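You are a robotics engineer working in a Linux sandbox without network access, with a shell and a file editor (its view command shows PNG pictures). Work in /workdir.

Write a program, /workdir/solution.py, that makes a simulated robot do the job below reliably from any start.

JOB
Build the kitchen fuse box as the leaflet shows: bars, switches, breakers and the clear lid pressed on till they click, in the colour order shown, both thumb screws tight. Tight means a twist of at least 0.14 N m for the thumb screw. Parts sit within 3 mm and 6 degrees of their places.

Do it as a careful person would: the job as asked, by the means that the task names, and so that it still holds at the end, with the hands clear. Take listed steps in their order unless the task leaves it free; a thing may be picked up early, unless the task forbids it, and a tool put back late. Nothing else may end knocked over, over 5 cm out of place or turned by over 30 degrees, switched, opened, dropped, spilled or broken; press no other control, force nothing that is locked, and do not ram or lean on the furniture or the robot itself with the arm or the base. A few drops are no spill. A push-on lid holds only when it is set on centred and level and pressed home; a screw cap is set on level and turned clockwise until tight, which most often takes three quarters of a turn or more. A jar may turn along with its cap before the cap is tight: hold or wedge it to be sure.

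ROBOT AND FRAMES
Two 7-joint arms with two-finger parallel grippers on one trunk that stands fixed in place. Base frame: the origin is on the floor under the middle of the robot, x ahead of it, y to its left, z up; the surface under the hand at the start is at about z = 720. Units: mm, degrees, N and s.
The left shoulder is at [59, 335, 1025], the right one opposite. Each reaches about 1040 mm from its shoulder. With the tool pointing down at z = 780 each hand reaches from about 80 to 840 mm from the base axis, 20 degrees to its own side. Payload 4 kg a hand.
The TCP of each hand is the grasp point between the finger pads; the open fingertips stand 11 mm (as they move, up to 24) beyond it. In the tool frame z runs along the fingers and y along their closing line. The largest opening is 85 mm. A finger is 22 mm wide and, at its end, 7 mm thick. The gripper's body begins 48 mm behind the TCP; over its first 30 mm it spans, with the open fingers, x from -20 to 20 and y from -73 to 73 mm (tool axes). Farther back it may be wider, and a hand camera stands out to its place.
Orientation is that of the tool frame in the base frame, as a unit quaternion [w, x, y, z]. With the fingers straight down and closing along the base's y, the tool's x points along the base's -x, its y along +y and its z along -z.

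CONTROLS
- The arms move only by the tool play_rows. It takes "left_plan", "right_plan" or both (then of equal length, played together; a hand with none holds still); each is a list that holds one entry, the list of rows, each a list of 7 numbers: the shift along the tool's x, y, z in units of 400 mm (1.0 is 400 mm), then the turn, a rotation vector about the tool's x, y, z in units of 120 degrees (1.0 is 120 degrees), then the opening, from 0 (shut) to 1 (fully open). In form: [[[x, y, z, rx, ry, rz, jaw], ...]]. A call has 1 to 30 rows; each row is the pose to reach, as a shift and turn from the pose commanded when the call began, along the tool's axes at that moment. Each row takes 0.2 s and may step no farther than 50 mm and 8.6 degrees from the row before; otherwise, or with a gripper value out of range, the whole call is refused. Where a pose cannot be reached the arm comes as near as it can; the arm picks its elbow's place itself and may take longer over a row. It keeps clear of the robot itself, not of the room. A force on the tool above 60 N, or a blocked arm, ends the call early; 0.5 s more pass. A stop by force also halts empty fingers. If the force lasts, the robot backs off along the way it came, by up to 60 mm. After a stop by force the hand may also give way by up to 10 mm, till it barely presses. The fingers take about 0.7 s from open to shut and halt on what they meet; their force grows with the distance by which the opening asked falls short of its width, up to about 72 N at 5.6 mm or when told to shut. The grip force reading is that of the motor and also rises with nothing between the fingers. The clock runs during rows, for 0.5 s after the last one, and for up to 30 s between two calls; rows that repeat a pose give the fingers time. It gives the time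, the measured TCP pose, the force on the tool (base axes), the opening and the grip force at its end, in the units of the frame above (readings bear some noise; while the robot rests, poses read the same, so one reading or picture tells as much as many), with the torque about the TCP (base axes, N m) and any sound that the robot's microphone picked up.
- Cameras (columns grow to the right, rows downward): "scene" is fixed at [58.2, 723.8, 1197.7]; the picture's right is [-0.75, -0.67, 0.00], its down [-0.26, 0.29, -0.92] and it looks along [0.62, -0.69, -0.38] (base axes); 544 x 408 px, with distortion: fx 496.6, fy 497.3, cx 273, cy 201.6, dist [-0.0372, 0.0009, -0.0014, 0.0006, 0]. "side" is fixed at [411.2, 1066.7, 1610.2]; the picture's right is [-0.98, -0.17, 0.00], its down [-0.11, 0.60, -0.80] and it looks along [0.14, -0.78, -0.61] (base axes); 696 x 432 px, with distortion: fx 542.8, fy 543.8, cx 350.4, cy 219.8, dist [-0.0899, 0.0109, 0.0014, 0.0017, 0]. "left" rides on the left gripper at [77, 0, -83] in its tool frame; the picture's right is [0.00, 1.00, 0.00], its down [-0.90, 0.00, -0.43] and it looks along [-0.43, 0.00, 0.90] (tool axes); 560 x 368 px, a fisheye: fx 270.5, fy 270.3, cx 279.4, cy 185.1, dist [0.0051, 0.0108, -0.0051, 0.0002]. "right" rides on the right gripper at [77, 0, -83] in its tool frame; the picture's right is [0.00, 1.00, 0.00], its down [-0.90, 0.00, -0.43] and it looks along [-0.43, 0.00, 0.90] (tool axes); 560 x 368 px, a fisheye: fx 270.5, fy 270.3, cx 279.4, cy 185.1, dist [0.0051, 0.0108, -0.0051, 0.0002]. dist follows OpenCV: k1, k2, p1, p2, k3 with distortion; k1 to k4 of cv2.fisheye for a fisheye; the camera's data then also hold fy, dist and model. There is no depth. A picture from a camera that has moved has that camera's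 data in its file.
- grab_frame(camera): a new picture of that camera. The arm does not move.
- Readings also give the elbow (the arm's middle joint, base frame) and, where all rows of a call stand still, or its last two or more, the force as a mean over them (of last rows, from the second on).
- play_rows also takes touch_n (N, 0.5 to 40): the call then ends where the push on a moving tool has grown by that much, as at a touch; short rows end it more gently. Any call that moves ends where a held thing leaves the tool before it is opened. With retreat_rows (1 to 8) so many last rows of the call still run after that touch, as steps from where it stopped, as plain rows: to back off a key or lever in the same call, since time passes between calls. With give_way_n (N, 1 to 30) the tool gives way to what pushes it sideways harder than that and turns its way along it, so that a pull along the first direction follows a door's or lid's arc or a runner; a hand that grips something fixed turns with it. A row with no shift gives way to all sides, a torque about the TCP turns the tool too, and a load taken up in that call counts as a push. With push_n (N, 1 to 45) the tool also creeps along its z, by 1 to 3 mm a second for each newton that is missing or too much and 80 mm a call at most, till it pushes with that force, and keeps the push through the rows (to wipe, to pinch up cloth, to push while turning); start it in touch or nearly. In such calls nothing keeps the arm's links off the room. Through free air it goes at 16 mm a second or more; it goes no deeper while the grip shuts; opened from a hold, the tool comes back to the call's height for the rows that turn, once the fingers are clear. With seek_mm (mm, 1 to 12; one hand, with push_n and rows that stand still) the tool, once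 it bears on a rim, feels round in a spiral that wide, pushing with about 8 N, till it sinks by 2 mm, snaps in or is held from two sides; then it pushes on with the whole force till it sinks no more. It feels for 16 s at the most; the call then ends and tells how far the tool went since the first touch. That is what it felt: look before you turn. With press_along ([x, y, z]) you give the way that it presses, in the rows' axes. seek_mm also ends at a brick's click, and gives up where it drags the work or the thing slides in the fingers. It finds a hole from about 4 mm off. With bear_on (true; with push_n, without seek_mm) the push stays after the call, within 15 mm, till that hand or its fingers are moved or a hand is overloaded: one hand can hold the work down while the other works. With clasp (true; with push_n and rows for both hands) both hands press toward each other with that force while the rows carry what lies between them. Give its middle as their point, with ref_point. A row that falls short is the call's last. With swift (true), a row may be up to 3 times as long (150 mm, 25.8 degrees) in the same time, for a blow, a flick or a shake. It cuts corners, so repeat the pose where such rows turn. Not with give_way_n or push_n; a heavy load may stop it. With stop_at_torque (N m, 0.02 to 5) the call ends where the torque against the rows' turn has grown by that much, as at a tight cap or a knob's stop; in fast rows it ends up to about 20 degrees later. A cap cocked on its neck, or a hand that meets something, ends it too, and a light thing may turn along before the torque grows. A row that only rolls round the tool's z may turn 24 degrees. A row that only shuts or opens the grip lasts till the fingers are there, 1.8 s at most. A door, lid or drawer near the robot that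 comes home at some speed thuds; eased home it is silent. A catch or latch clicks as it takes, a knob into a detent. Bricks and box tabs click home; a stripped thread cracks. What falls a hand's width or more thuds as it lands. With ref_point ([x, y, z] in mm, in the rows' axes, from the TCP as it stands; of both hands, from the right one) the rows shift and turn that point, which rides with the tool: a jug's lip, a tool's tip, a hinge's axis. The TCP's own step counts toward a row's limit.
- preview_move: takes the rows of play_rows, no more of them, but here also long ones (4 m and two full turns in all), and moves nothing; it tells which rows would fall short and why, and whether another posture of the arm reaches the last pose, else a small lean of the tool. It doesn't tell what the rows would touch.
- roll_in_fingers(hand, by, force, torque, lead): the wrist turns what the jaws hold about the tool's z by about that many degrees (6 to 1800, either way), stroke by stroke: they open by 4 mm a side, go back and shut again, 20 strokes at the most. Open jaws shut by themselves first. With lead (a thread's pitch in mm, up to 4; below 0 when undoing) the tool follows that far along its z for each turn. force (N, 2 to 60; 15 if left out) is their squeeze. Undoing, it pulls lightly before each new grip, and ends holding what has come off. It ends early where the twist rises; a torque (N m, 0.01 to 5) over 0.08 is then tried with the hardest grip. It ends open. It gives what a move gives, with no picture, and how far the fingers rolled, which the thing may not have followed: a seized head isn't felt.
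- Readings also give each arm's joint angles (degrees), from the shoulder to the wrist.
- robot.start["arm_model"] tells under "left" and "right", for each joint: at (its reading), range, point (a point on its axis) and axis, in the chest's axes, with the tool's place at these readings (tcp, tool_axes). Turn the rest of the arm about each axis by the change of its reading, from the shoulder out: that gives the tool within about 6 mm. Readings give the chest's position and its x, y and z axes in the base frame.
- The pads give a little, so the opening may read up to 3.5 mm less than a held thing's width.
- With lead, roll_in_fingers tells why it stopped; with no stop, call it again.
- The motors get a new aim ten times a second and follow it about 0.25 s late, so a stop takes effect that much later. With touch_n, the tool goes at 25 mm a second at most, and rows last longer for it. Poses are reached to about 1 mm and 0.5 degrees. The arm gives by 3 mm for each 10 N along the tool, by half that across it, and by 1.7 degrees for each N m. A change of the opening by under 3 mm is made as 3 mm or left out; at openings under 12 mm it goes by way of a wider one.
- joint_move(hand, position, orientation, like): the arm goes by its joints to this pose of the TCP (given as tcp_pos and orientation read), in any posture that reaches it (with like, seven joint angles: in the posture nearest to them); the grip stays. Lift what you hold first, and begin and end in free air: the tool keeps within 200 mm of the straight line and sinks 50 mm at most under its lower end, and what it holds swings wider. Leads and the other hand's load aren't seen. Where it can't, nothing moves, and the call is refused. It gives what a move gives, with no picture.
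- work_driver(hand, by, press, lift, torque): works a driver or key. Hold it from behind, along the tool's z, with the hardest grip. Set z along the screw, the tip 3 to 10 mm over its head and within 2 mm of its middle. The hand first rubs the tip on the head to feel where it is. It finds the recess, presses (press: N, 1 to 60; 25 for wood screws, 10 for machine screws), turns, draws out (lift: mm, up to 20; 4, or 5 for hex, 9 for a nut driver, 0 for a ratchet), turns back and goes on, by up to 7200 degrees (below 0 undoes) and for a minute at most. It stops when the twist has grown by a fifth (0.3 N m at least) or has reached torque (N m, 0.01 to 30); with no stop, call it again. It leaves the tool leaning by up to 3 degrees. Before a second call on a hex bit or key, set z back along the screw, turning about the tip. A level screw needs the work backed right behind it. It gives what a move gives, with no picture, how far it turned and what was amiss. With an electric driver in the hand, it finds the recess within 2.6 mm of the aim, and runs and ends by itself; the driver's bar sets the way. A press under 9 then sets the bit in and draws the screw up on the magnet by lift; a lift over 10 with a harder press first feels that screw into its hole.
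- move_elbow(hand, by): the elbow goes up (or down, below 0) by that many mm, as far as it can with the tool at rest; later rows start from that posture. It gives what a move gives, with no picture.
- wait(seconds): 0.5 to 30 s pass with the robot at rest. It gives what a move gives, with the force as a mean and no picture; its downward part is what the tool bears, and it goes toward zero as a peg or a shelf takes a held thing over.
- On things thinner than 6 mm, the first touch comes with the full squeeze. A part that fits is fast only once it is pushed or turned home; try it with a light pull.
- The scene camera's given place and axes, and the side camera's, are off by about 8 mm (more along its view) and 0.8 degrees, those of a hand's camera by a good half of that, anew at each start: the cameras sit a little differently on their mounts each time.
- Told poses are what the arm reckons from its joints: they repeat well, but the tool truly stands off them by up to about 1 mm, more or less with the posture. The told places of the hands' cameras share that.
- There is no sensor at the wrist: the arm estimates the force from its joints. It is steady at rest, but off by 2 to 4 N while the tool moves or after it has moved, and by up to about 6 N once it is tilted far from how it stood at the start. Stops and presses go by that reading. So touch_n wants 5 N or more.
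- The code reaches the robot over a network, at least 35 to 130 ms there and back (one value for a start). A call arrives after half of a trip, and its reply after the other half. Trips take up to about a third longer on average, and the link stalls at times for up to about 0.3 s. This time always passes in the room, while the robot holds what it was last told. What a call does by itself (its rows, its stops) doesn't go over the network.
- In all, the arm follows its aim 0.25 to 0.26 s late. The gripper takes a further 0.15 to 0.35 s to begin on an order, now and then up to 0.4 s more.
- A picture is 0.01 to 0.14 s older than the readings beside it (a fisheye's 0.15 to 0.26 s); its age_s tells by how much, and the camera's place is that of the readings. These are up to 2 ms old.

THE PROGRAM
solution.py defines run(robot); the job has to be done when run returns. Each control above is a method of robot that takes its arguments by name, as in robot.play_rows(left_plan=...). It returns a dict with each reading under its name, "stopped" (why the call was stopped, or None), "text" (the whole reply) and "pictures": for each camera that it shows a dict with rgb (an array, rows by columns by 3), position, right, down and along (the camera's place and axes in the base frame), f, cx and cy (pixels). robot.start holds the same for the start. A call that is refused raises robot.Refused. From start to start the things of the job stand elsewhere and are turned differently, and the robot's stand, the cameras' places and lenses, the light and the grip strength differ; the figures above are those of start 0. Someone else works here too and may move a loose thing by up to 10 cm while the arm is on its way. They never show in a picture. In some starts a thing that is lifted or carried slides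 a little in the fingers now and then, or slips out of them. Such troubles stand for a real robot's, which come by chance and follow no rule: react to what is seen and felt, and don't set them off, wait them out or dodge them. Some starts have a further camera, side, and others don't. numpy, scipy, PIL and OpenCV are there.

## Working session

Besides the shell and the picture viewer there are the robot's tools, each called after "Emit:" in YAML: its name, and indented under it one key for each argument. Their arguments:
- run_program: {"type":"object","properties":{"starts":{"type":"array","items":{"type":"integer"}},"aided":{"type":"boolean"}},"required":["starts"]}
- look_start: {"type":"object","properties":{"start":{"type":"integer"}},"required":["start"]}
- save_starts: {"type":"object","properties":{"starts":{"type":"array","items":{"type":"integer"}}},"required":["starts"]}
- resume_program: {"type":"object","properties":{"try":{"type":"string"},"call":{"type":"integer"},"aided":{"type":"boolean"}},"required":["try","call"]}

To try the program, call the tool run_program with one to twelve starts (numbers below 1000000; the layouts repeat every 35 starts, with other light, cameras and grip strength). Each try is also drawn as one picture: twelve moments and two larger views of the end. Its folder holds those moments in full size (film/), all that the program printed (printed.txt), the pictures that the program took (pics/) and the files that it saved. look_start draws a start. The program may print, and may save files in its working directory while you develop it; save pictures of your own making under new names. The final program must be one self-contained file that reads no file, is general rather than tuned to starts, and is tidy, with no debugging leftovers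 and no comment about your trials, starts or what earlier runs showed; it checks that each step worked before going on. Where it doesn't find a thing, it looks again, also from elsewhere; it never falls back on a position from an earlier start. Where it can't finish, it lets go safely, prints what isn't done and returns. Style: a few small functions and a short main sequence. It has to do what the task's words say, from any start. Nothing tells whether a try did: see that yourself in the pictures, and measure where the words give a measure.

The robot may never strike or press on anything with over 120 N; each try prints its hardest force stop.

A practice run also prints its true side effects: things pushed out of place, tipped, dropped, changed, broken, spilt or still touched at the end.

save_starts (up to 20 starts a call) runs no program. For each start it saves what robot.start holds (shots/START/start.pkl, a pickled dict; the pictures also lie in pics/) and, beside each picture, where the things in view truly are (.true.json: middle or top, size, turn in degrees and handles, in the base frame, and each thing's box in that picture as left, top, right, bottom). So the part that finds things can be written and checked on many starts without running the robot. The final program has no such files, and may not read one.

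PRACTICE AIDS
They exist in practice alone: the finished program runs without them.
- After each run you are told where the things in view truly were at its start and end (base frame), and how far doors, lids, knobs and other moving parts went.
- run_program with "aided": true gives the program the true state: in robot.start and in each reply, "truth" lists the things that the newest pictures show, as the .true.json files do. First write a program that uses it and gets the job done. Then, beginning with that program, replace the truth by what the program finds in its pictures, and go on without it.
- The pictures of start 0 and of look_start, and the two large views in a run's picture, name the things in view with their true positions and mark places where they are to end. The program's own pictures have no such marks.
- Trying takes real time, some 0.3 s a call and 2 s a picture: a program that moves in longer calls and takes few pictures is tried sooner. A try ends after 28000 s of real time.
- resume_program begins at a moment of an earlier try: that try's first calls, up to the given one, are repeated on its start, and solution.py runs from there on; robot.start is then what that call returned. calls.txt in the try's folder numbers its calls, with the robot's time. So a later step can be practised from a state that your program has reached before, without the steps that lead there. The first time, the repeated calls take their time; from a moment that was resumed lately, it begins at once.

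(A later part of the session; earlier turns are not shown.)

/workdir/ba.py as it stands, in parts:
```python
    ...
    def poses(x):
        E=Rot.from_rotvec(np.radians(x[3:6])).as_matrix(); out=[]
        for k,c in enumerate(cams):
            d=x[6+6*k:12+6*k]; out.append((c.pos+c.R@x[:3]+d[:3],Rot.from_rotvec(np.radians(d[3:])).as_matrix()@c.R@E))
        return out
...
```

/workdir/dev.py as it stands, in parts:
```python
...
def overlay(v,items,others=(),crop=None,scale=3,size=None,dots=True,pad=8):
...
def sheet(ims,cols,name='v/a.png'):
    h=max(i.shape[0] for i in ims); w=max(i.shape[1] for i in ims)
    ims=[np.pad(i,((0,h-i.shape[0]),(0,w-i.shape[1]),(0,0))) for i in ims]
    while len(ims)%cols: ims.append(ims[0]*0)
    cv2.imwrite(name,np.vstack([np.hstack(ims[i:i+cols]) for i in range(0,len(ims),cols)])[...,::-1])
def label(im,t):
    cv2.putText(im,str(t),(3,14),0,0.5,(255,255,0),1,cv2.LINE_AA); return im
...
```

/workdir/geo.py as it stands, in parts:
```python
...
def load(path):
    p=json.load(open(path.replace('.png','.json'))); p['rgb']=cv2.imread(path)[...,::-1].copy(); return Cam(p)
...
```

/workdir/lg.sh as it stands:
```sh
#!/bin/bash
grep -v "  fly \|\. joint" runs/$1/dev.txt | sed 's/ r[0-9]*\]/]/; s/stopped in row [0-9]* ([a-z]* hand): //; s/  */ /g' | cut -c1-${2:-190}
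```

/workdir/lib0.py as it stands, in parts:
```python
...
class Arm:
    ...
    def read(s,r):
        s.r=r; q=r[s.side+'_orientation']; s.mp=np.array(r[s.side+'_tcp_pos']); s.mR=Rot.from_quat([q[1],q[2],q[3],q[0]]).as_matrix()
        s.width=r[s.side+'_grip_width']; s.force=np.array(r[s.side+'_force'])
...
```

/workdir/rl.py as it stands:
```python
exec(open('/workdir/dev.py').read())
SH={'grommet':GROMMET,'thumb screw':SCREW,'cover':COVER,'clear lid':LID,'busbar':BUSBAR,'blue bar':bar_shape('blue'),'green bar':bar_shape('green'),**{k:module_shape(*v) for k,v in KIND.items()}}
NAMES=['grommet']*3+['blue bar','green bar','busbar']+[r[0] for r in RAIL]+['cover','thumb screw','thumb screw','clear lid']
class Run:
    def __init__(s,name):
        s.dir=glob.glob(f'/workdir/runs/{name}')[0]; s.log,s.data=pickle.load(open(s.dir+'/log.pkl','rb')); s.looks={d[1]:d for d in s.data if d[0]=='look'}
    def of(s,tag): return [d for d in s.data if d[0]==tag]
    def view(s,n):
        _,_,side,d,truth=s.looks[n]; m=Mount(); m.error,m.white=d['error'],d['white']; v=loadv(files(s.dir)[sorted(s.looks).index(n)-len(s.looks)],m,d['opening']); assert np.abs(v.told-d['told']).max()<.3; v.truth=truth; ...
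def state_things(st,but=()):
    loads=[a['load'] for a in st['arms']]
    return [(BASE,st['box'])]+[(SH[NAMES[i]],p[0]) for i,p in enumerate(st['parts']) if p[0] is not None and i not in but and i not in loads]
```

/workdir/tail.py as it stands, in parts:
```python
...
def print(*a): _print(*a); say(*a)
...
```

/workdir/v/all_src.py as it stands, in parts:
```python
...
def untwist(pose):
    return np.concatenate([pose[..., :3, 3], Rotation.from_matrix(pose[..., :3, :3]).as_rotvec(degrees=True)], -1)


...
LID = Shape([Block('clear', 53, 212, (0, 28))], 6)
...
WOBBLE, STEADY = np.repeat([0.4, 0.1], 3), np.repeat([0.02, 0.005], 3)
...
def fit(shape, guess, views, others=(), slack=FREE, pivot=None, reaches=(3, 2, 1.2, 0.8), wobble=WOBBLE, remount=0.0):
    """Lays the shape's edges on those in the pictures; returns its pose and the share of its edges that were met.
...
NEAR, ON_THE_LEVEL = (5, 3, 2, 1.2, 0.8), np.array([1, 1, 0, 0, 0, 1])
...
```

```bash
cd /workdir && ./lg.sh 018_start1 170 | sed -n '/HOP cover/,$p' | sed 's/\. play_ {} //' | head -230
```

```text
[697 t1188] HOP cover [707. 391.6 748.5] up[-0. -0. 1.] yaw90 left w12 lean 15>15 cost 3.9 to [706.8 110.5 789. ] up [0. 0. 1.]
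[701 t1193] sight cover [ 1.2 1.4 1.6 -0.1 0.2 0. ] [0.47, 0.47] TRUE fuse box cover [-1.1 0. -1.1] yaw-90.0 tilt0
[709 t1205] load [-0.8 -0.2 1.6 0. 0. -0.1] 0.54 w11.9 g[-0.3 -0. 1. ] TRUE fuse box cover [-0.8 -0. -0.3] yaw-90.0 tilt1
[709 t1205] box [0.06, -1.65, 0.38, -0.0, 0.0, -0.01] [0.63, 0.49]
[713 t1210] load [-0. -0. -0.1 0. -0. 0. ] 0.51 w11.9 g[-0.3 -0. 1. ] TRUE fuse box cover [-0.5 -0.3 0.1] yaw-90.0 tilt0
[713 t1210] box [-0.01, 0.32, -0.0, -0.0, 0.0, 1.69] [0.73, 0.8]
[715 t1214] . play_ {'touch_n': 6} [751.9 111.9 838.6] F [-1.9 0.9 0.7] M [-0.04, -0.31, 0.14] touch
[717 t1217] . play_ {'touch_n': 6} [752.2 110.6 839. ] F [-1.8 -0.8 1.8] M [0.08, -0.21, 0.08] touch
[719 t1219] . play_ {'touch_n': 6} [751.6 112.8 839.2] F [-1.7 -1.5 2. ] M [0.08, -0.33, -0.08] touch
[721 t1222] in at [ 0.2 -1.9 0.6 -0.3 -0.3 -0.9] release 0.0
[727 t1228] Trouble: the box is not to be seen
[727 t1228] FITTED cover
[727 t1228] search thumb screw [588.7 -44.1 741.9] up[ 1. 0. -0.] yaw117
[743 t1259] found [585.8 -42.1 741.9] up[ 1. 0. -0.] yaw116 0.57 TRUE main switch [121.2 69.1 34.1] yaw-90.0 tilt0
[743 t1259] HOP thumb screw [585.8 -42.1 741.9] up[ 1. 0. -0.] yaw116 left w20 lean 0>0 cost 10.6 to [676. 352. 741.9] up [ 0. -1. 0.]
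[749 t1281] sight thumb screw [ 0.1 -1.4 -0.1 0. -0.1 0. ] [0.54, 0.54] TRUE main switch [121.1 70.4 34.2] yaw-90.0 tilt0
[760 t1305] load [ 0.2 0.1 1.4 -0. 1.3 0. ] 0.40 w19.4 g[0. 0. 1.] TRUE blank module [ 29.2 -150.5 -3.1] yaw90.0 tilt0
[764 t1311] HOP thumb screw [676.1 351.5 741.9] up[-0. -1. -0.] yaw-124 left w20 lean 30>60 cost 4.7 to [645.9 3.9 795.8] up [0. 0. 1.]
[768 t1316] sight thumb screw [-0.7 0.7 -0.6 -0. -0. 0.2] [0.61, 0.61] TRUE blank module [ 30.6 -151.2 29.7] yaw90.0 tilt0
[776 t1330] load [ 1.1 -0.1 0.2 0. 0.1 0. ] 0.44 w19.4 g[-0.9 -0. 0.5] TRUE main switch [ 60.4 22.8 -49.3] yaw-90.0 tilt0
[776 t1330] box [-1.06, -3.19, -1.02, -0.19, -0.15, -1.4] [0.42, 0.45]
[780 t1333] load [ 0. -0. 0. 0. 0.1 0. ] 0.41 w19.4 g[-0.9 0. 0.5] TRUE main switch [ 65. 24.7 -47. ] yaw-90.0 tilt0
[780 t1333] box [0.7, -1.53, -1.08, -0.19, -0.15, -1.06] [0.47, 0.45]
[782 t1337] . play_ {'touch_n': 6} [625.1 -6.3 825.8] F [-3.5 0.3 1.3] M [-0.03, -0.05, -0.27] touch
[784 t1339] . play_ {'touch_n': 6} [625.8 -4.6 825.7] F [-3.3 -1. -0.6] M [0.02, -0.24, -0.2] touch
[786 t1341] in at [-0.7 0.3 6.3 0.3 0.3 -0. ] release 4.7
[793 t1348] box [0.68, -1.62, -0.96, -0.22, -0.12, -0.96] [0.47, 0.47]
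[793 t1348] sight thumb screw [ 0.9 1.2 0.9 -0. -0. 0. ] [0.69, 0.66, 0.69] TRUE main switch [ 64. 23.3 -15.3] yaw-90.0 tilt0
[793 t1348] check [1.7 0.1]
[797 t1353] box [2.7, -0.71, -0.15, -0.2, -0.33, -0.98] [0.65, 0.66]
[801 t1362] [642.4 10.1 826. ] F [-1.8 0. 4. ] M [-0.13, -0.23, -0.1] 
[805 t1371] [642.4 9.8 826.3] F [-5.1 1.9 5.5] M [-0.18, -0.41, -0.01] 
[809 t1381] [642.4 10.2 824.8] F [-6.2 3. 1.8] M [-0.22, -0.47, -0.06] 
[813 t1391] [642.4 9.6 825.5] F [-4.7 4. 3.8] M [-0.33, -0.27, -0.08] 
[817 t1400] [642.3 10.2 825.2] F [-2.6 3.2 3.5] M [-0.22, -0.29, 0.01] 
[821 t1409] [642.5 10.4 825.3] F [-4.4 3. 3.2] M [-0.05, -0.41, -0.08] 
[825 t1418] [642.6 10.2 824.9] F [-3.1 2.7 3.7] M [-0.17, -0.31, -0.03] 
[829 t1428] [642.6 10.2 824.8] F [-3.6 2.3 4.1] M [-0.2, -0.19, -0.04] 
[833 t1437] [642.4 10.3 823.9] F [-2. -0.6 2.2] M [-0.27, -0.33, -0.09] 
[837 t1446] [642.6 10.1 824.2] F [-3.3 3.3 2.1] M [-0.19, -0.35, 0.0] 
[841 t1455] [642.5 10.1 823.7] F [-3.9 3.3 2. ] M [-0.19, -0.39, -0.1] 
[845 t1465] [642.6 10.6 823.2] F [-3. -0.3 1.8] M [0.1, -0.34, -0.05] 
[849 t1476] [642.9 10.5 823.4] F [-4.7 1.4 4.5] M [-0.09, -0.31, -0.07] 
[853 t1485] [642.8 10.6 824. ] F [-5.5 1.8 4.5] M [-0.15, -0.47, 0.0] 
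[857 t1495] [642.7 10.3 821. ] F [-2.4 0.1 -3.3] M [-0.08, -0.23, 0.01] 
[861 t1504] [642.9 10.6 824.6] F [-4.5 3.6 5.9] M [-0.21, -0.28, -0.12] 
[865 t1514] [642.4 10.6 820.3] F [-3.7 2.3 -4.4] M [-0.16, -0.32, -0.02] 
[869 t1524] [642.9 10.3 823.7] F [-5.4 3.9 4.6] M [-0.23, -0.33, -0.06] 
[873 t1534] [642.7 10.3 820.4] F [-3.5 2.9 0.2] M [-0.12, -0.41, -0.05] 
[877 t1543] [642.9 10.9 822.1] F [-2.5 1.7 3.2] M [-0.12, -0.23, 0.01] 
[881 t1552] [642.7 9. 821.9] F [-0.3 1.6 1.9] M [-0.43, -0.34, -0.03] 
[885 t1563] [642.9 10.3 820.9] F [-1.6 0.9 2.2] M [-0.1, -0.3, 0.0] 
[889 t1574] [643. 10.7 821.4] F [-1.5 0.6 1.1] M [-0.15, -0.24, 0.05] 
[893 t1585] [642.6 10.1 821.3] F [-1.4 0.5 1.4] M [-0.34, -0.29, 0.16] 
[897 t1595] [642.9 10.4 821.6] F [-1.7 1.1 2.4] M [-0.23, -0.49, -0.02] 
[901 t1604] [642.8 9.8 821.6] F [-3. 1.2 2.1] M [-0.19, -0.34, 0.0] 
[905 t1615] [642.7 10.8 821.1] F [-3.8 0.1 1.6] M [-0.41, -0.33, 0.01] 
[909 t1622] [636.1 4.5 821.5] F [-0.6 1.5 0.8] M [-0.13, -0.24, -0.03] the torque grew by the amount asked
[913 t1631] [642.8 9.9 821.3] F [-2. 0. 1.2] M [-0.12, -0.36, 0.0] 
[917 t1638] [635.8 4.4 821.3] F [-2. 0.5 2.6] M [-0.12, -0.37, 0.0] the torque grew by the amount asked
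[924 t1645] box [3.32, -1.02, -0.08, -0.23, -0.34, -0.91] [0.63, 0.64]
[924 t1645] sight thumb screw [-1.3 -0.1 -1.6 -0. 0.1 13.6] [0.8, 0.78, 0.82] TRUE main switch [ 63.8 23. -13.5] yaw-90.0 tilt0
[924 t1645] check [2.1 1.4]
[927 t1648] box [3.37, -0.9, -0.28, -0.26, -0.34, -0.84] [0.62, 0.62]
[931 t1658] [642.7 9.1 826.5] F [-5. -0.6 2.7] M [-0.2, -0.33, 0.09] 
[934 t1664] [638.1 2. 829.8] F [-2.9 0.6 1.8] M [-0.12, -0.32, -0.08] the held thing left the tool
[939 t1669] box [3.34, -0.98, -0.31, -0.25, -0.34, -0.86] [0.63, 0.64]
[939 t1669] sight thumb screw [-2.2 -0.1 -3.2 0.4 -0. 14.4] [0.76, 0.83, 0.8] TRUE main switch [ 64.5 23. -11.7] yaw-90.0 tilt0
[939 t1669] check [3.9 0.7]
[942 t1671] box [3.29, -1.3, -0.29, -0.2, -0.34, -0.95] [0.65, 0.65]
[946 t1681] [642.7 9.7 825.7] F [-2.9 0.6 0.5] M [-0.28, -0.27, 0.07] 
[950 t1689] [637.3 4.8 825.8] F [-0.8 0.5 1.1] M [0.27, -0.09, 0.09] the torque grew by the amount asked
[954 t1694] [637.4 4.7 825.8] F [-2.5 0.8 1. ] M [-0.08, -0.33, -0.08] the torque grew by the amount asked
[959 t1700] box [2.93, -1.23, -0.68, -0.17, -0.37, -1.01] [0.54, 0.52]
[959 t1700] sight thumb screw [-0.5 0.6 -1. -0.1 -1. 9.8] [0.75, 0.81, 0.82] TRUE main switch [ 63.5 22.5 -13.3] yaw-90.0 tilt0
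[959 t1700] check [1.3 5.3]
[959 t1700] FITTED thumb screw
[959 t1700] HOP thumb screw [552.1 19.9 747. ] up[-0. 0. 1.] yaw-177 left w20 lean 15>15 cost 0.6 to [766.9 215.5 795.8] up [0. 0. 1.]
[962 t1704] sight thumb screw [ 1.6 3.8 -0.2 -0. 0. -13.8] [0.71, 0.71] TRUE main switch [153.3 2.3 29.2] yaw-90.0 tilt0
[972 t1720] load [-0.4 0.1 -0. -0. -0.1 -0. ] 0.40 w20.2 g[-0.3 -0. 1. ] TRUE blank module [-59.5 -14.6 -53.1] yaw90.0 tilt0
[972 t1720] box [2.98, -0.96, 0.97, -0.27, -0.22, -0.89] [0.4, 0.4]
[976 t1723] load [1.3 0.3 0.1 0. 1.7 0. ] 0.28 w20.2 g[-0.3 0. 1. ] TRUE blank module [-64.8 -11.6 -53.8] yaw90.0 tilt0
[976 t1723] box [3.14, -0.84, 1.1, -0.27, -0.2, -0.99] [0.46, 0.45]
[978 t1727] in at [ 0.1 -0.4 4.9 -0.4 0. -0.1] release 4.7
[984 t1733] box [3.4, -1.39, 1.18, -0.31, -0.2, -0.98] [0.43, 0.41]
[984 t1733] sight thumb screw [-0.9 1.5 0.2 0.1 0.2 -0.1] [0.81, 0.7, 0.8] TRUE cable grommet [ 19.1 -50.8 -35.2] yaw-90.0 tilt0
[984 t1733] check [1.8 0.2]
[988 t1739] box [3.56, 0.62, 0.96, -0.3, -0.26, -0.88] [0.24, 0.23]
[992 t1747] [770.8 212.3 828.6] F [-0.5 -2.9 1.5] M [-0.22, -0.18, -0.01] 
[996 t1758] [771.3 211.5 828.7] F [ 2.6 -6.3 1.8] M [-0.04, -0.24, 0.04] 
[1000 t1768] [770.8 212.6 828.3] F [ 6. -8.6 2.1] M [-0.09, -0.02, 0.01] 
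[1004 t1777] [770.8 213.7 827.4] F [ 3.3 -8.1 1.4] M [-0.28, -0.4, 0.08] 
[1008 t1787] [770.4 213.6 827.4] F [ 6.4 -8.7 1.4] M [-0.21, -0.11, -0.09] 
[1012 t1797] [770.7 213.9 827.3] F [ 4.1 -9.9 1.6] M [-0.08, -0.27, 0.05] 
[1016 t1807] [771. 213. 827.1] F [ 5.2 -8.6 1.3] M [-0.29, -0.25, 0.04] 
[1020 t1817] [770.3 214.9 825.7] F [ 4.9 -7.4 0.3] M [-0.41, -0.24, 0.01] 
[1024 t1826] [770.7 212.9 827.9] F [ 3.9 -8.3 4. ] M [-0.41, -0.25, 0.02] 
[1028 t1836] [770.5 213.9 824.8] F [ 5.9 -8.2 0.9] M [-0.26, -0.16, 0.1] 
[1032 t1848] [770.4 214. 826.8] F [ 2.6 -7.1 1.4] M [-0.42, -0.24, 0.12] 
[1036 t1858] [770.6 213.2 825.5] F [ 6. -8.9 1.2] M [-0.26, -0.33, 0.07] 
[1040 t1868] [770.5 214. 825.5] F [ 4.1 -5.6 1.3] M [-0.44, -0.36, 0.1] 
[1044 t1878] [770.3 214.1 825.2] F [ 2.2 -5.9 1.7] M [-0.28, -0.36, 0.13] 
[1048 t1888] [770.2 213.2 824.2] F [ 5.1 -4.5 1.7] M [-0.19, -0.19, 0.02] 
[1052 t1898] [770.3 213.8 825.7] F [ 1.7 -3.4 1.1] M [-0.23, -0.16, 0.12] 
[1056 t1907] [770.5 213.6 823.8] F [-0.7 -2.4 1.2] M [-0.32, -0.28, 0.06] 
[1060 t1918] [770.4 213.4 824.9] F [-0.2 -1.4 2.1] M [-0.24, -0.08, 0.0] 
[1064 t1928] [770.5 214.1 824.7] F [-5.2 1.8 3.1] M [0.04, 0.07, 0.08] 
[1068 t1937] [770.6 213.1 823.3] F [-3.3 3.9 1.9] M [-0.06, 0.07, 0.05] 
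[1072 t1947] [770.8 213.4 823.8] F [-5.9 2.7 2.3] M [0.05, 0.01, 0.05] 
[1076 t1957] [770.8 213.2 823.3] F [-1.6 1.2 2. ] M [-0.05, 0.19, -0.06] 
[1080 t1967] [770.7 214.6 823.4] F [-5.4 2.5 2.5] M [-0.16, -0.24, 0.05] 
[1084 t1977] [771.3 213.1 823.9] F [-2.4 3.3 3. ] M [-0.2, -0.12, 0.02] 
[1088 t1986] [770.4 214. 823.4] F [-2.5 0.7 2.2] M [-0.11, -0.31, 0.03] 
[1092 t1995] [770.8 214. 823.5] F [-2.8 0.6 1.4] M [-0.05, -0.02, 0.09] 
[1096 t2005] [770.8 213.1 823.9] F [-3.5 1.5 3.6] M [-0.29, -0.01, 0.13] 
[1100 t2016] [771.1 213.8 824.1] F [-2.4 1.4 0.5] M [-0.35, -0.23, 0.04] 
[1104 t2023] [772.6 216.6 823.3] F [-3.2 0.1 0.5] M [-0.13, -0.46, -0.01] the torque grew by the amount asked
[1108 t2032] [770.6 215. 824.1] F [-0.3 2.4 1.4] M [-0.12, -0.3, 0.01] 
[1115 t2041] box [0.4, -0.44, 0.13, -0.33, -0.32, -0.8] [0.25, 0.25]
[1115 t2041] sight thumb screw [ -1.1 -2.4 -1.6 0.1 0.4 -27.5] [0.75, 0.67, 0.8] TRUE cable grommet [ 19.8 -48.5 -32.4] yaw-90.0 tilt0
[1115 t2041] check [3. 2.6]
[1118 t2044] box [0.55, -2.01, 0.5, -0.32, -0.29, -0.81] [0.31, 0.22]
[1122 t2051] [770.6 216.1 827.3] F [-2. 1.9 1.6] M [-0.39, -0.07, -0.09] the torque grew by the amount asked
[1126 t2058] [771. 215.8 829.7] F [-2.8 -0.7 3.9] M [-0.11, -0.32, 0.04] the held thing left the tool
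[1127 t2060] [769.7 216.3 830.5] F [-2.2 0.6 0.2] M [-0.21, -0.27, 0.06] the held thing left the tool
[1128 t2062] [770.3 215.5 831.3] F [-2.5 3.1 6. ] M [-0.32, -0.02, 0.12] 
[1132 t2074] [770.3 216.3 827.2] F [-1.8 -0.1 0.6] M [-0.05, -0.19, 0.24] 
[1136 t2083] [770. 216.7 827.2] F [-2. 0. 1.1] M [-0.1, -0.19, 0.28] 
[1140 t2094] [770.3 216.1 827.1] F [-1.8 -1.4 -0.3] M [-0.02, -0.27, 0.06] 
[1144 t2102] [770.3 215.5 826.7] F [-1.5 0.5 1.1] M [-0.12, -0.25, -0.11] the torque grew by the amount asked
[1148 t2112] [769.9 217.1 826.9] F [-1.4 1. 0.6] M [-0.32, -0.17, 0.06] 
[1152 t2121] [770.7 215.8 827.2] F [-3.3 2. 2.3] M [-0.4, -0.23, -0.17] the torque grew by the amount asked
[1156 t2128] [770.5 216.3 826.3] F [-2.6 0. 0.6] M [-0.06, -0.32, -0.03] the torque grew by the amount asked
[1160 t2134] [770.7 216.1 826.1] F [-2.5 0.3 1.4] M [-0.01, -0.31, 0.0] the torque grew by the amount asked
[1165 t2139] box [0.51, -1.89, 0.05, -0.26, -0.32, -0.83] [0.47, 0.32]
[1165 t2139] sight thumb screw [ -1.6 -1. -2.8 0.1 0.8 -26.6] [0.73, 0.82, 0.72] TRUE cable grommet [ 20.1 -48.2 -31.2] yaw-90.0 tilt0
[1165 t2139] check [3.4 3.5]
[1165 t2139] FITTED thumb screw
[1165 t2139] HOP clear lid [562.3 390.6 749.3] up[ 0. -0. 1.] yaw-89 left w53 lean 1>0 cost 1.4 to [708. 111.5 806.5] up [0. 0. 1.]
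[1168 t2145] sight clear lid [ 4.7 2.8 -0.8 -0.2 -0. -1. ] [0.37, 0.55] TRUE blank module [ 140. -191.4 22.5] yaw90.0 tilt0
[1176 t2160] load [-1.1 0. 0.8 0. 0.1 0.3] 0.30 w53.6 g[-0. 0. 1.] TRUE fuse box cover [ -0.3 -0.9 -51.7] yaw-90.0 tilt0
[1176 t2160] box [0.43, -1.35, 0.03, -0.25, -0.35, -0.78] [0.45, 0.44]
[1180 t2163] load [-1. -0.1 0.1 0. 0.1 0. ] 0.32 w53.6 g[0. 0. 1.] TRUE fuse box cover [ -0.8 1. -51.1] yaw-90.0 tilt0
[1180 t2163] box [0.34, -1.22, 0.07, -0.25, -0.39, -0.79] [0.47, 0.46]
[1182 t2167] . play_ {'touch_n': 6} [707. 112.7 843.2] F [-0.5 -0.2 0.6] M [-0.42, -0.23, 0.02] touch
[1184 t2169] . play_ {'touch_n': 6} [706.3 114. 843.4] F [ 0.4 -2.1 1.1] M [-0.12, -0.47, 0.0] touch
[1186 t2172] . play_ {'touch_n': 6} [707.3 114. 843.3] F [-1.7 0. 2. ] M [-0.34, -0.37, 0.03] touch
[1188 t2174] . play_ {'touch_n': 6} [706.3 113.9 843.2] F [-0.7 -1.9 0.7] M [-0.38, -0.22, 0.03] touch
[1190 t2176] . play_ {'touch_n': 6} [706.5 114. 843. ] F [-1.9 0. 1.3] M [-0.35, -0.36, -0.1] touch
[1192 t2179] . play_ {'touch_n': 6} [707.5 114.4 841.6] F [-2.1 0.9 2.3] M [-0.44, -0.2, -0.05] touch
[1194 t2181] . play_ {'touch_n': 6} [706.2 114.2 841.8] F [0. 0. 0.1] M [-0.29, -0.18, -0.08] touch
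[1196 t2184] . play_ {'touch_n': 6} [707.2 114.4 841.2] F [-2.2 -0.9 1.6] M [-0.28, -0.36, -0.09] touch
[1198 t2186] . play_ {'touch_n': 6} [705.7 114.5 840.3] F [ 0.9 -0.6 1.5] M [-0.47, -0.26, -0.11] touch
[1200 t2188] . play_ {'touch_n': 6} [707. 112. 835.7] F [-1.4 -0.4 1.8] M [-0.14, -0.2, -0.02] touch
[1200 t2188] in at [ 0.4 -1.9 4.3 0.7 0.1 -0. ] release -0.0
[1201 t2191] . play_ {'push_n': 25} [706.6 110.3 831.3] F [-1.4 -1.9 24. ] M [0.19, 0.25, -0.21] heard: snap
[1201 t2191] pressed [-0. -3.6 -0.1 0.3 -0.4 -0.2] True
[1207 t2197] box [0.03, -0.27, -0.02, -0.23, -0.21, -0.7] [0.44, 0.46]
[1207 t2197] sight clear lid [ 0.3 -0.9 0. 0.5 0.1 -0.2] [0.6, 0.47, 0.47] TRUE fuse box cover [ -1. 0.4 -17.5] yaw-90.0 tilt0
[1207 t2197] check [1. 0.5]
[1207 t2197] FITTED clear lid
[1210 t2204] The fuse box is built.
```

```bash
cd /workdir && cp -r src src_ctx7 && cat t34.py; cat t35.py; grep -l "det{" t*.py | head; cat t22.py 2>/dev/null | head -60; python3 - <<'E'
import pickle,numpy as np,glob
np.set_printoptions(precision=1,suppress=True,linewidth=200)
for s in range(35):
    try: box,poses=pickle.load(open(f'/workdir/v/det{s}.pkl','rb'))
    except Exception as e: continue
    p=poses[18]; print(s,(p@[0,0,14,1])[:3],np.degrees(p[2,:2]),round(np.degrees(np.arctan2(p[1,0],p[0,0]))))
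E
```

```text
exec(open('/workdir/rl.py').read())
K=kit(); ims=[]
for name,n,i in (('018_start2',314,3),('018_start1',222,3),('018_start1',297,4),('018_start1',201,3)):
    r=Run(name); d=[d for d in r.of('sight') if d[1]==n][0]; v=r.view(n); st=d[3]; s=K[i].shape; g=d[4][0]
    others=neighbours(s,g,state_things(st,[i]))
    pose,sup=fit(s,g,[v],others,d[5],shift(middle_of(s,g)[:3,3]),NEAR,STEADY); tests=colour_tests(s,pose,[v],others)
    print(n,sup,colour_mark(tests,pose),[(t[1],(t[3]>0).sum(),round(t[3].clip(0).sum(),2),round(t[3].clip(None,0).sum(),2)) for t in tests],colour_scores(tests,pose))
    c=v.project(middle_of(s,g)[:3,3]); R=80; crop=(*(c-R).astype(int),*(c+R).astype(int))
    ims.append(np.vstack([label(overlay(v,[(s,pose)],others,crop=crop,size=(400,400),dots=k>0),f'{n}') for k in range(2)]))
sheet(ims,4)
exec(open('/workdir/rl.py').read())
K=kit(); ims=[]; r=Run('018_start1')
print([n for n in sorted(r.looks) if n>700])
for n in map(int,sys.argv[1:]):
    v=r.view(n); st=[d for d in r.of('box') if d[1]==n]
    items=[]
    if st:
        st=st[0][2]; items=[(COVER,st['parts'][15][0])] if n>720 else []
    for d in r.of('load'):
        if d[1]==n: items.append((SH[d[2]],v.tool@d[4]))
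    ims.append(label(overlay(v,items or [(BASE,shift(0,0,0))],crop=(0,0,560,368),scale=1.25,dots=bool(items)),n))
sheet(ims,3)
t13.py
t14.py
t21.py
t23.py
t24.py
exec(open('/workdir/t21.py').read().split("if __name__")[0])
def state(s,idx):
    box,arms,fixed=scene(s)
    for p in PARTS[:idx]: p.place(box@p.seat)
    p=PARTS[idx]; return box,arms,fixed,p,[q for q in fixed+PARTS if q is not p and q.pose is not None]
def why(room,p,pose,rise=30):
    for g in p.grips:
        flat=(pose@p.twins[:,None]@g.tools).reshape(-1,4,4); ln=np.degrees(np.arccos(-flat[:,2,2].clip(-1,1))); flat=flat[ln<61]; ln=ln[ln<61]
        if not len(flat): continue
        sp=np.array([np.maximum(norm(a.kinematics.line(flat))+4,norm(a.kinematics.line(flat)+rise*Z)) for a in room.arms]).min(0)
        cl=[(lambda P:(P[...,2]-height_at(room.maps[m],P)).min(1))(carry(flat,pts)) for pts,(m,_) in zip(hand_points(g.width),MARGINS)]
        ok=(cl[0]>1.4)&(cl[1]>3.5); r=sp<731
        print('  w',round(g.width),'n',len(flat),'reach',r.sum(),'pads',(cl[0]>1.4).sum(),'pads&reach',((cl[0]>1.4)&r).sum(),'clear',ok.sum(),'both',(ok&r).sum(),'min span of clear',sp[ok].min().round() if ok.any() else None)
def top(things,p,half=130):
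    H=height_map(things); im=cv2.applyColorMap(np.uint8(((H-720)*2.5).clip(0,255)),cv2.COLORMAP_JET); m=height_map([p])>720.5; im[m]=255
    c=(p.middle[:2]-AREA_LOW).astype(int); im=np.pad(im,((half,half),(half,half),(0,0)))[c[0]:c[0]+2*half,c[1]:c[1]+2*half][::-1,::-1]
    return np.ascontiguousarray(im[...,::-1])
if __name__=='__main__':
  ims=[]
  for a in sys.argv[1:]:
    s,idx=map(int,a.split(':')); box,arms,fixed,p,others=state(s,idx); room=Room(arms,others)
    print(s,p.name,p.middle.round(),'axes up',p.pose[2,:3],'z axis',p.pose[:3,2],[a.kinematics.shoulder.round() for a in arms]); why(room,p,p.pose)
    if 'cover' in p.name: print(' seat'); why(room,p,box@p.seat,50)
    ims.append(label(top(others,p),a))
  sheet(ims,5)
0 [549.2 328.  747.5] [-1.  -0.7] -6
1 [567.6 393.8 749.8] [-3.3 -0.1] -180
2 [567.4 242.8 749.5] [3.5 0.3] 0
3 [567.  242.9 748.7] [0.4 0.7] -180
4 [532.1 272.8 748.1] [3.3 0. ] -27
5 [567.4 193.5 748.4] [-3.2 -0. ] -180
6 [539.  319.4 747.3] [4.3 0.4] -20
7 [566.9 242.6 749. ] [-1.  -0.3] 0
9 [531.7 334.3 746.3] [-3.5 -0.2] 163
10 [567.2 293.6 746.2] [0.3 0.5] 180
11 [546.  255.7 747.5] [-0.5 -0.1] 18
12 [567.5 243.8 749.9] [-2.8 -0.2] 180
13 [567.5 394.  749.3] [-3.3 -0.2] 180
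14 [535.3 249.1 747.4] [-3. -0.] 6
15 [567.4 292.2 749.1] [-1.4  1.1] 180
16 [567.9 343.  750. ] [ 2.9 -0.1] 0
17 [566.9 293.6 748.4] [-1.6  0.2] 0
18 [567.7 243.5 750.6] [3.4 0.3] 0
19 [567.  292.7 747.3] [0.7 0.3] -180
20 [567.4 292.5 748.7] [-3.1  0.6] -180
21 [567.7 343.9 749.5] [ 3.6 -0.3] 0
22 [600.2 345.8 747.9] [-3.5 -0. ] -180
23 [538.4 199.5 747.1] [5.2 0.2] -178
24 [566.3 294.2 748.3] [-2.6 -0.9] 0
25 [567.8 294.  749.6] [-2.9 -0.2] 180
26 [567.5 243.  748.4] [3.5 0.3] 0
27 [567.6 242.7 749.3] [-3.1 -0.2] 180
28 [533.2 288.2 747.2] [-1.1 -0.1] -12
29 [567.  292.9 747.1] [-1.9 -0.1] 0
30 [557.3 325.3 749.5] [-2.6  0.3] -169
31 [567.6 193.9 750.2] [3.6 0.2] 0
32 [567.  293.4 747.1] [-1.4 -0. ] 0
33 [549.1 320.7 748.1] [-1.2  0.7] 165
34 [566.8 294.1 747.5] [ 1.1 -0.4] -180
```

```bash
cd /workdir && cat > t37.py <<'E'
exec(open('/workdir/rl.py').read())
r=Run('018_start1'); ims=[]
for n in (1168,1176,1180,1207):
    v=r.view(n); items=[]
    for d in r.of('load'):
        if d[1]==n: items.append((LID,v.tool@d[4])); print(untwist(d[3]),untwist(d[4]))
    if not items:
        d=[d for d in r.of('sight') if d[1]==n][0]; items=[(LID,fit(LID,d[4][0],[v],(),(5,5,.3,.1,.1,3),None,(8,*NEAR),STEADY)[0])]; print(untwist(items[0][1]))
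    ims.append(label(overlay(v,items,crop=(0,0,560,368),scale=1.5),n))
sheet(ims,2)
E
python3 t37.py
```

```text
[ 564.42  392.83  735.14   -2.06    0.7  -178.26]
[ -0.33   0.    36.2  127.28 127.28   0.  ] [  -1.38    0.01   37.02 -126.91 -127.5     0.15]
[  -1.38    0.01   37.02 -126.91 -127.5     0.15] [  -2.38   -0.07   37.14 -126.83 -127.45    0.26]
[708.09 110.57 792.51  -0.21  -0.21   0.37]
```

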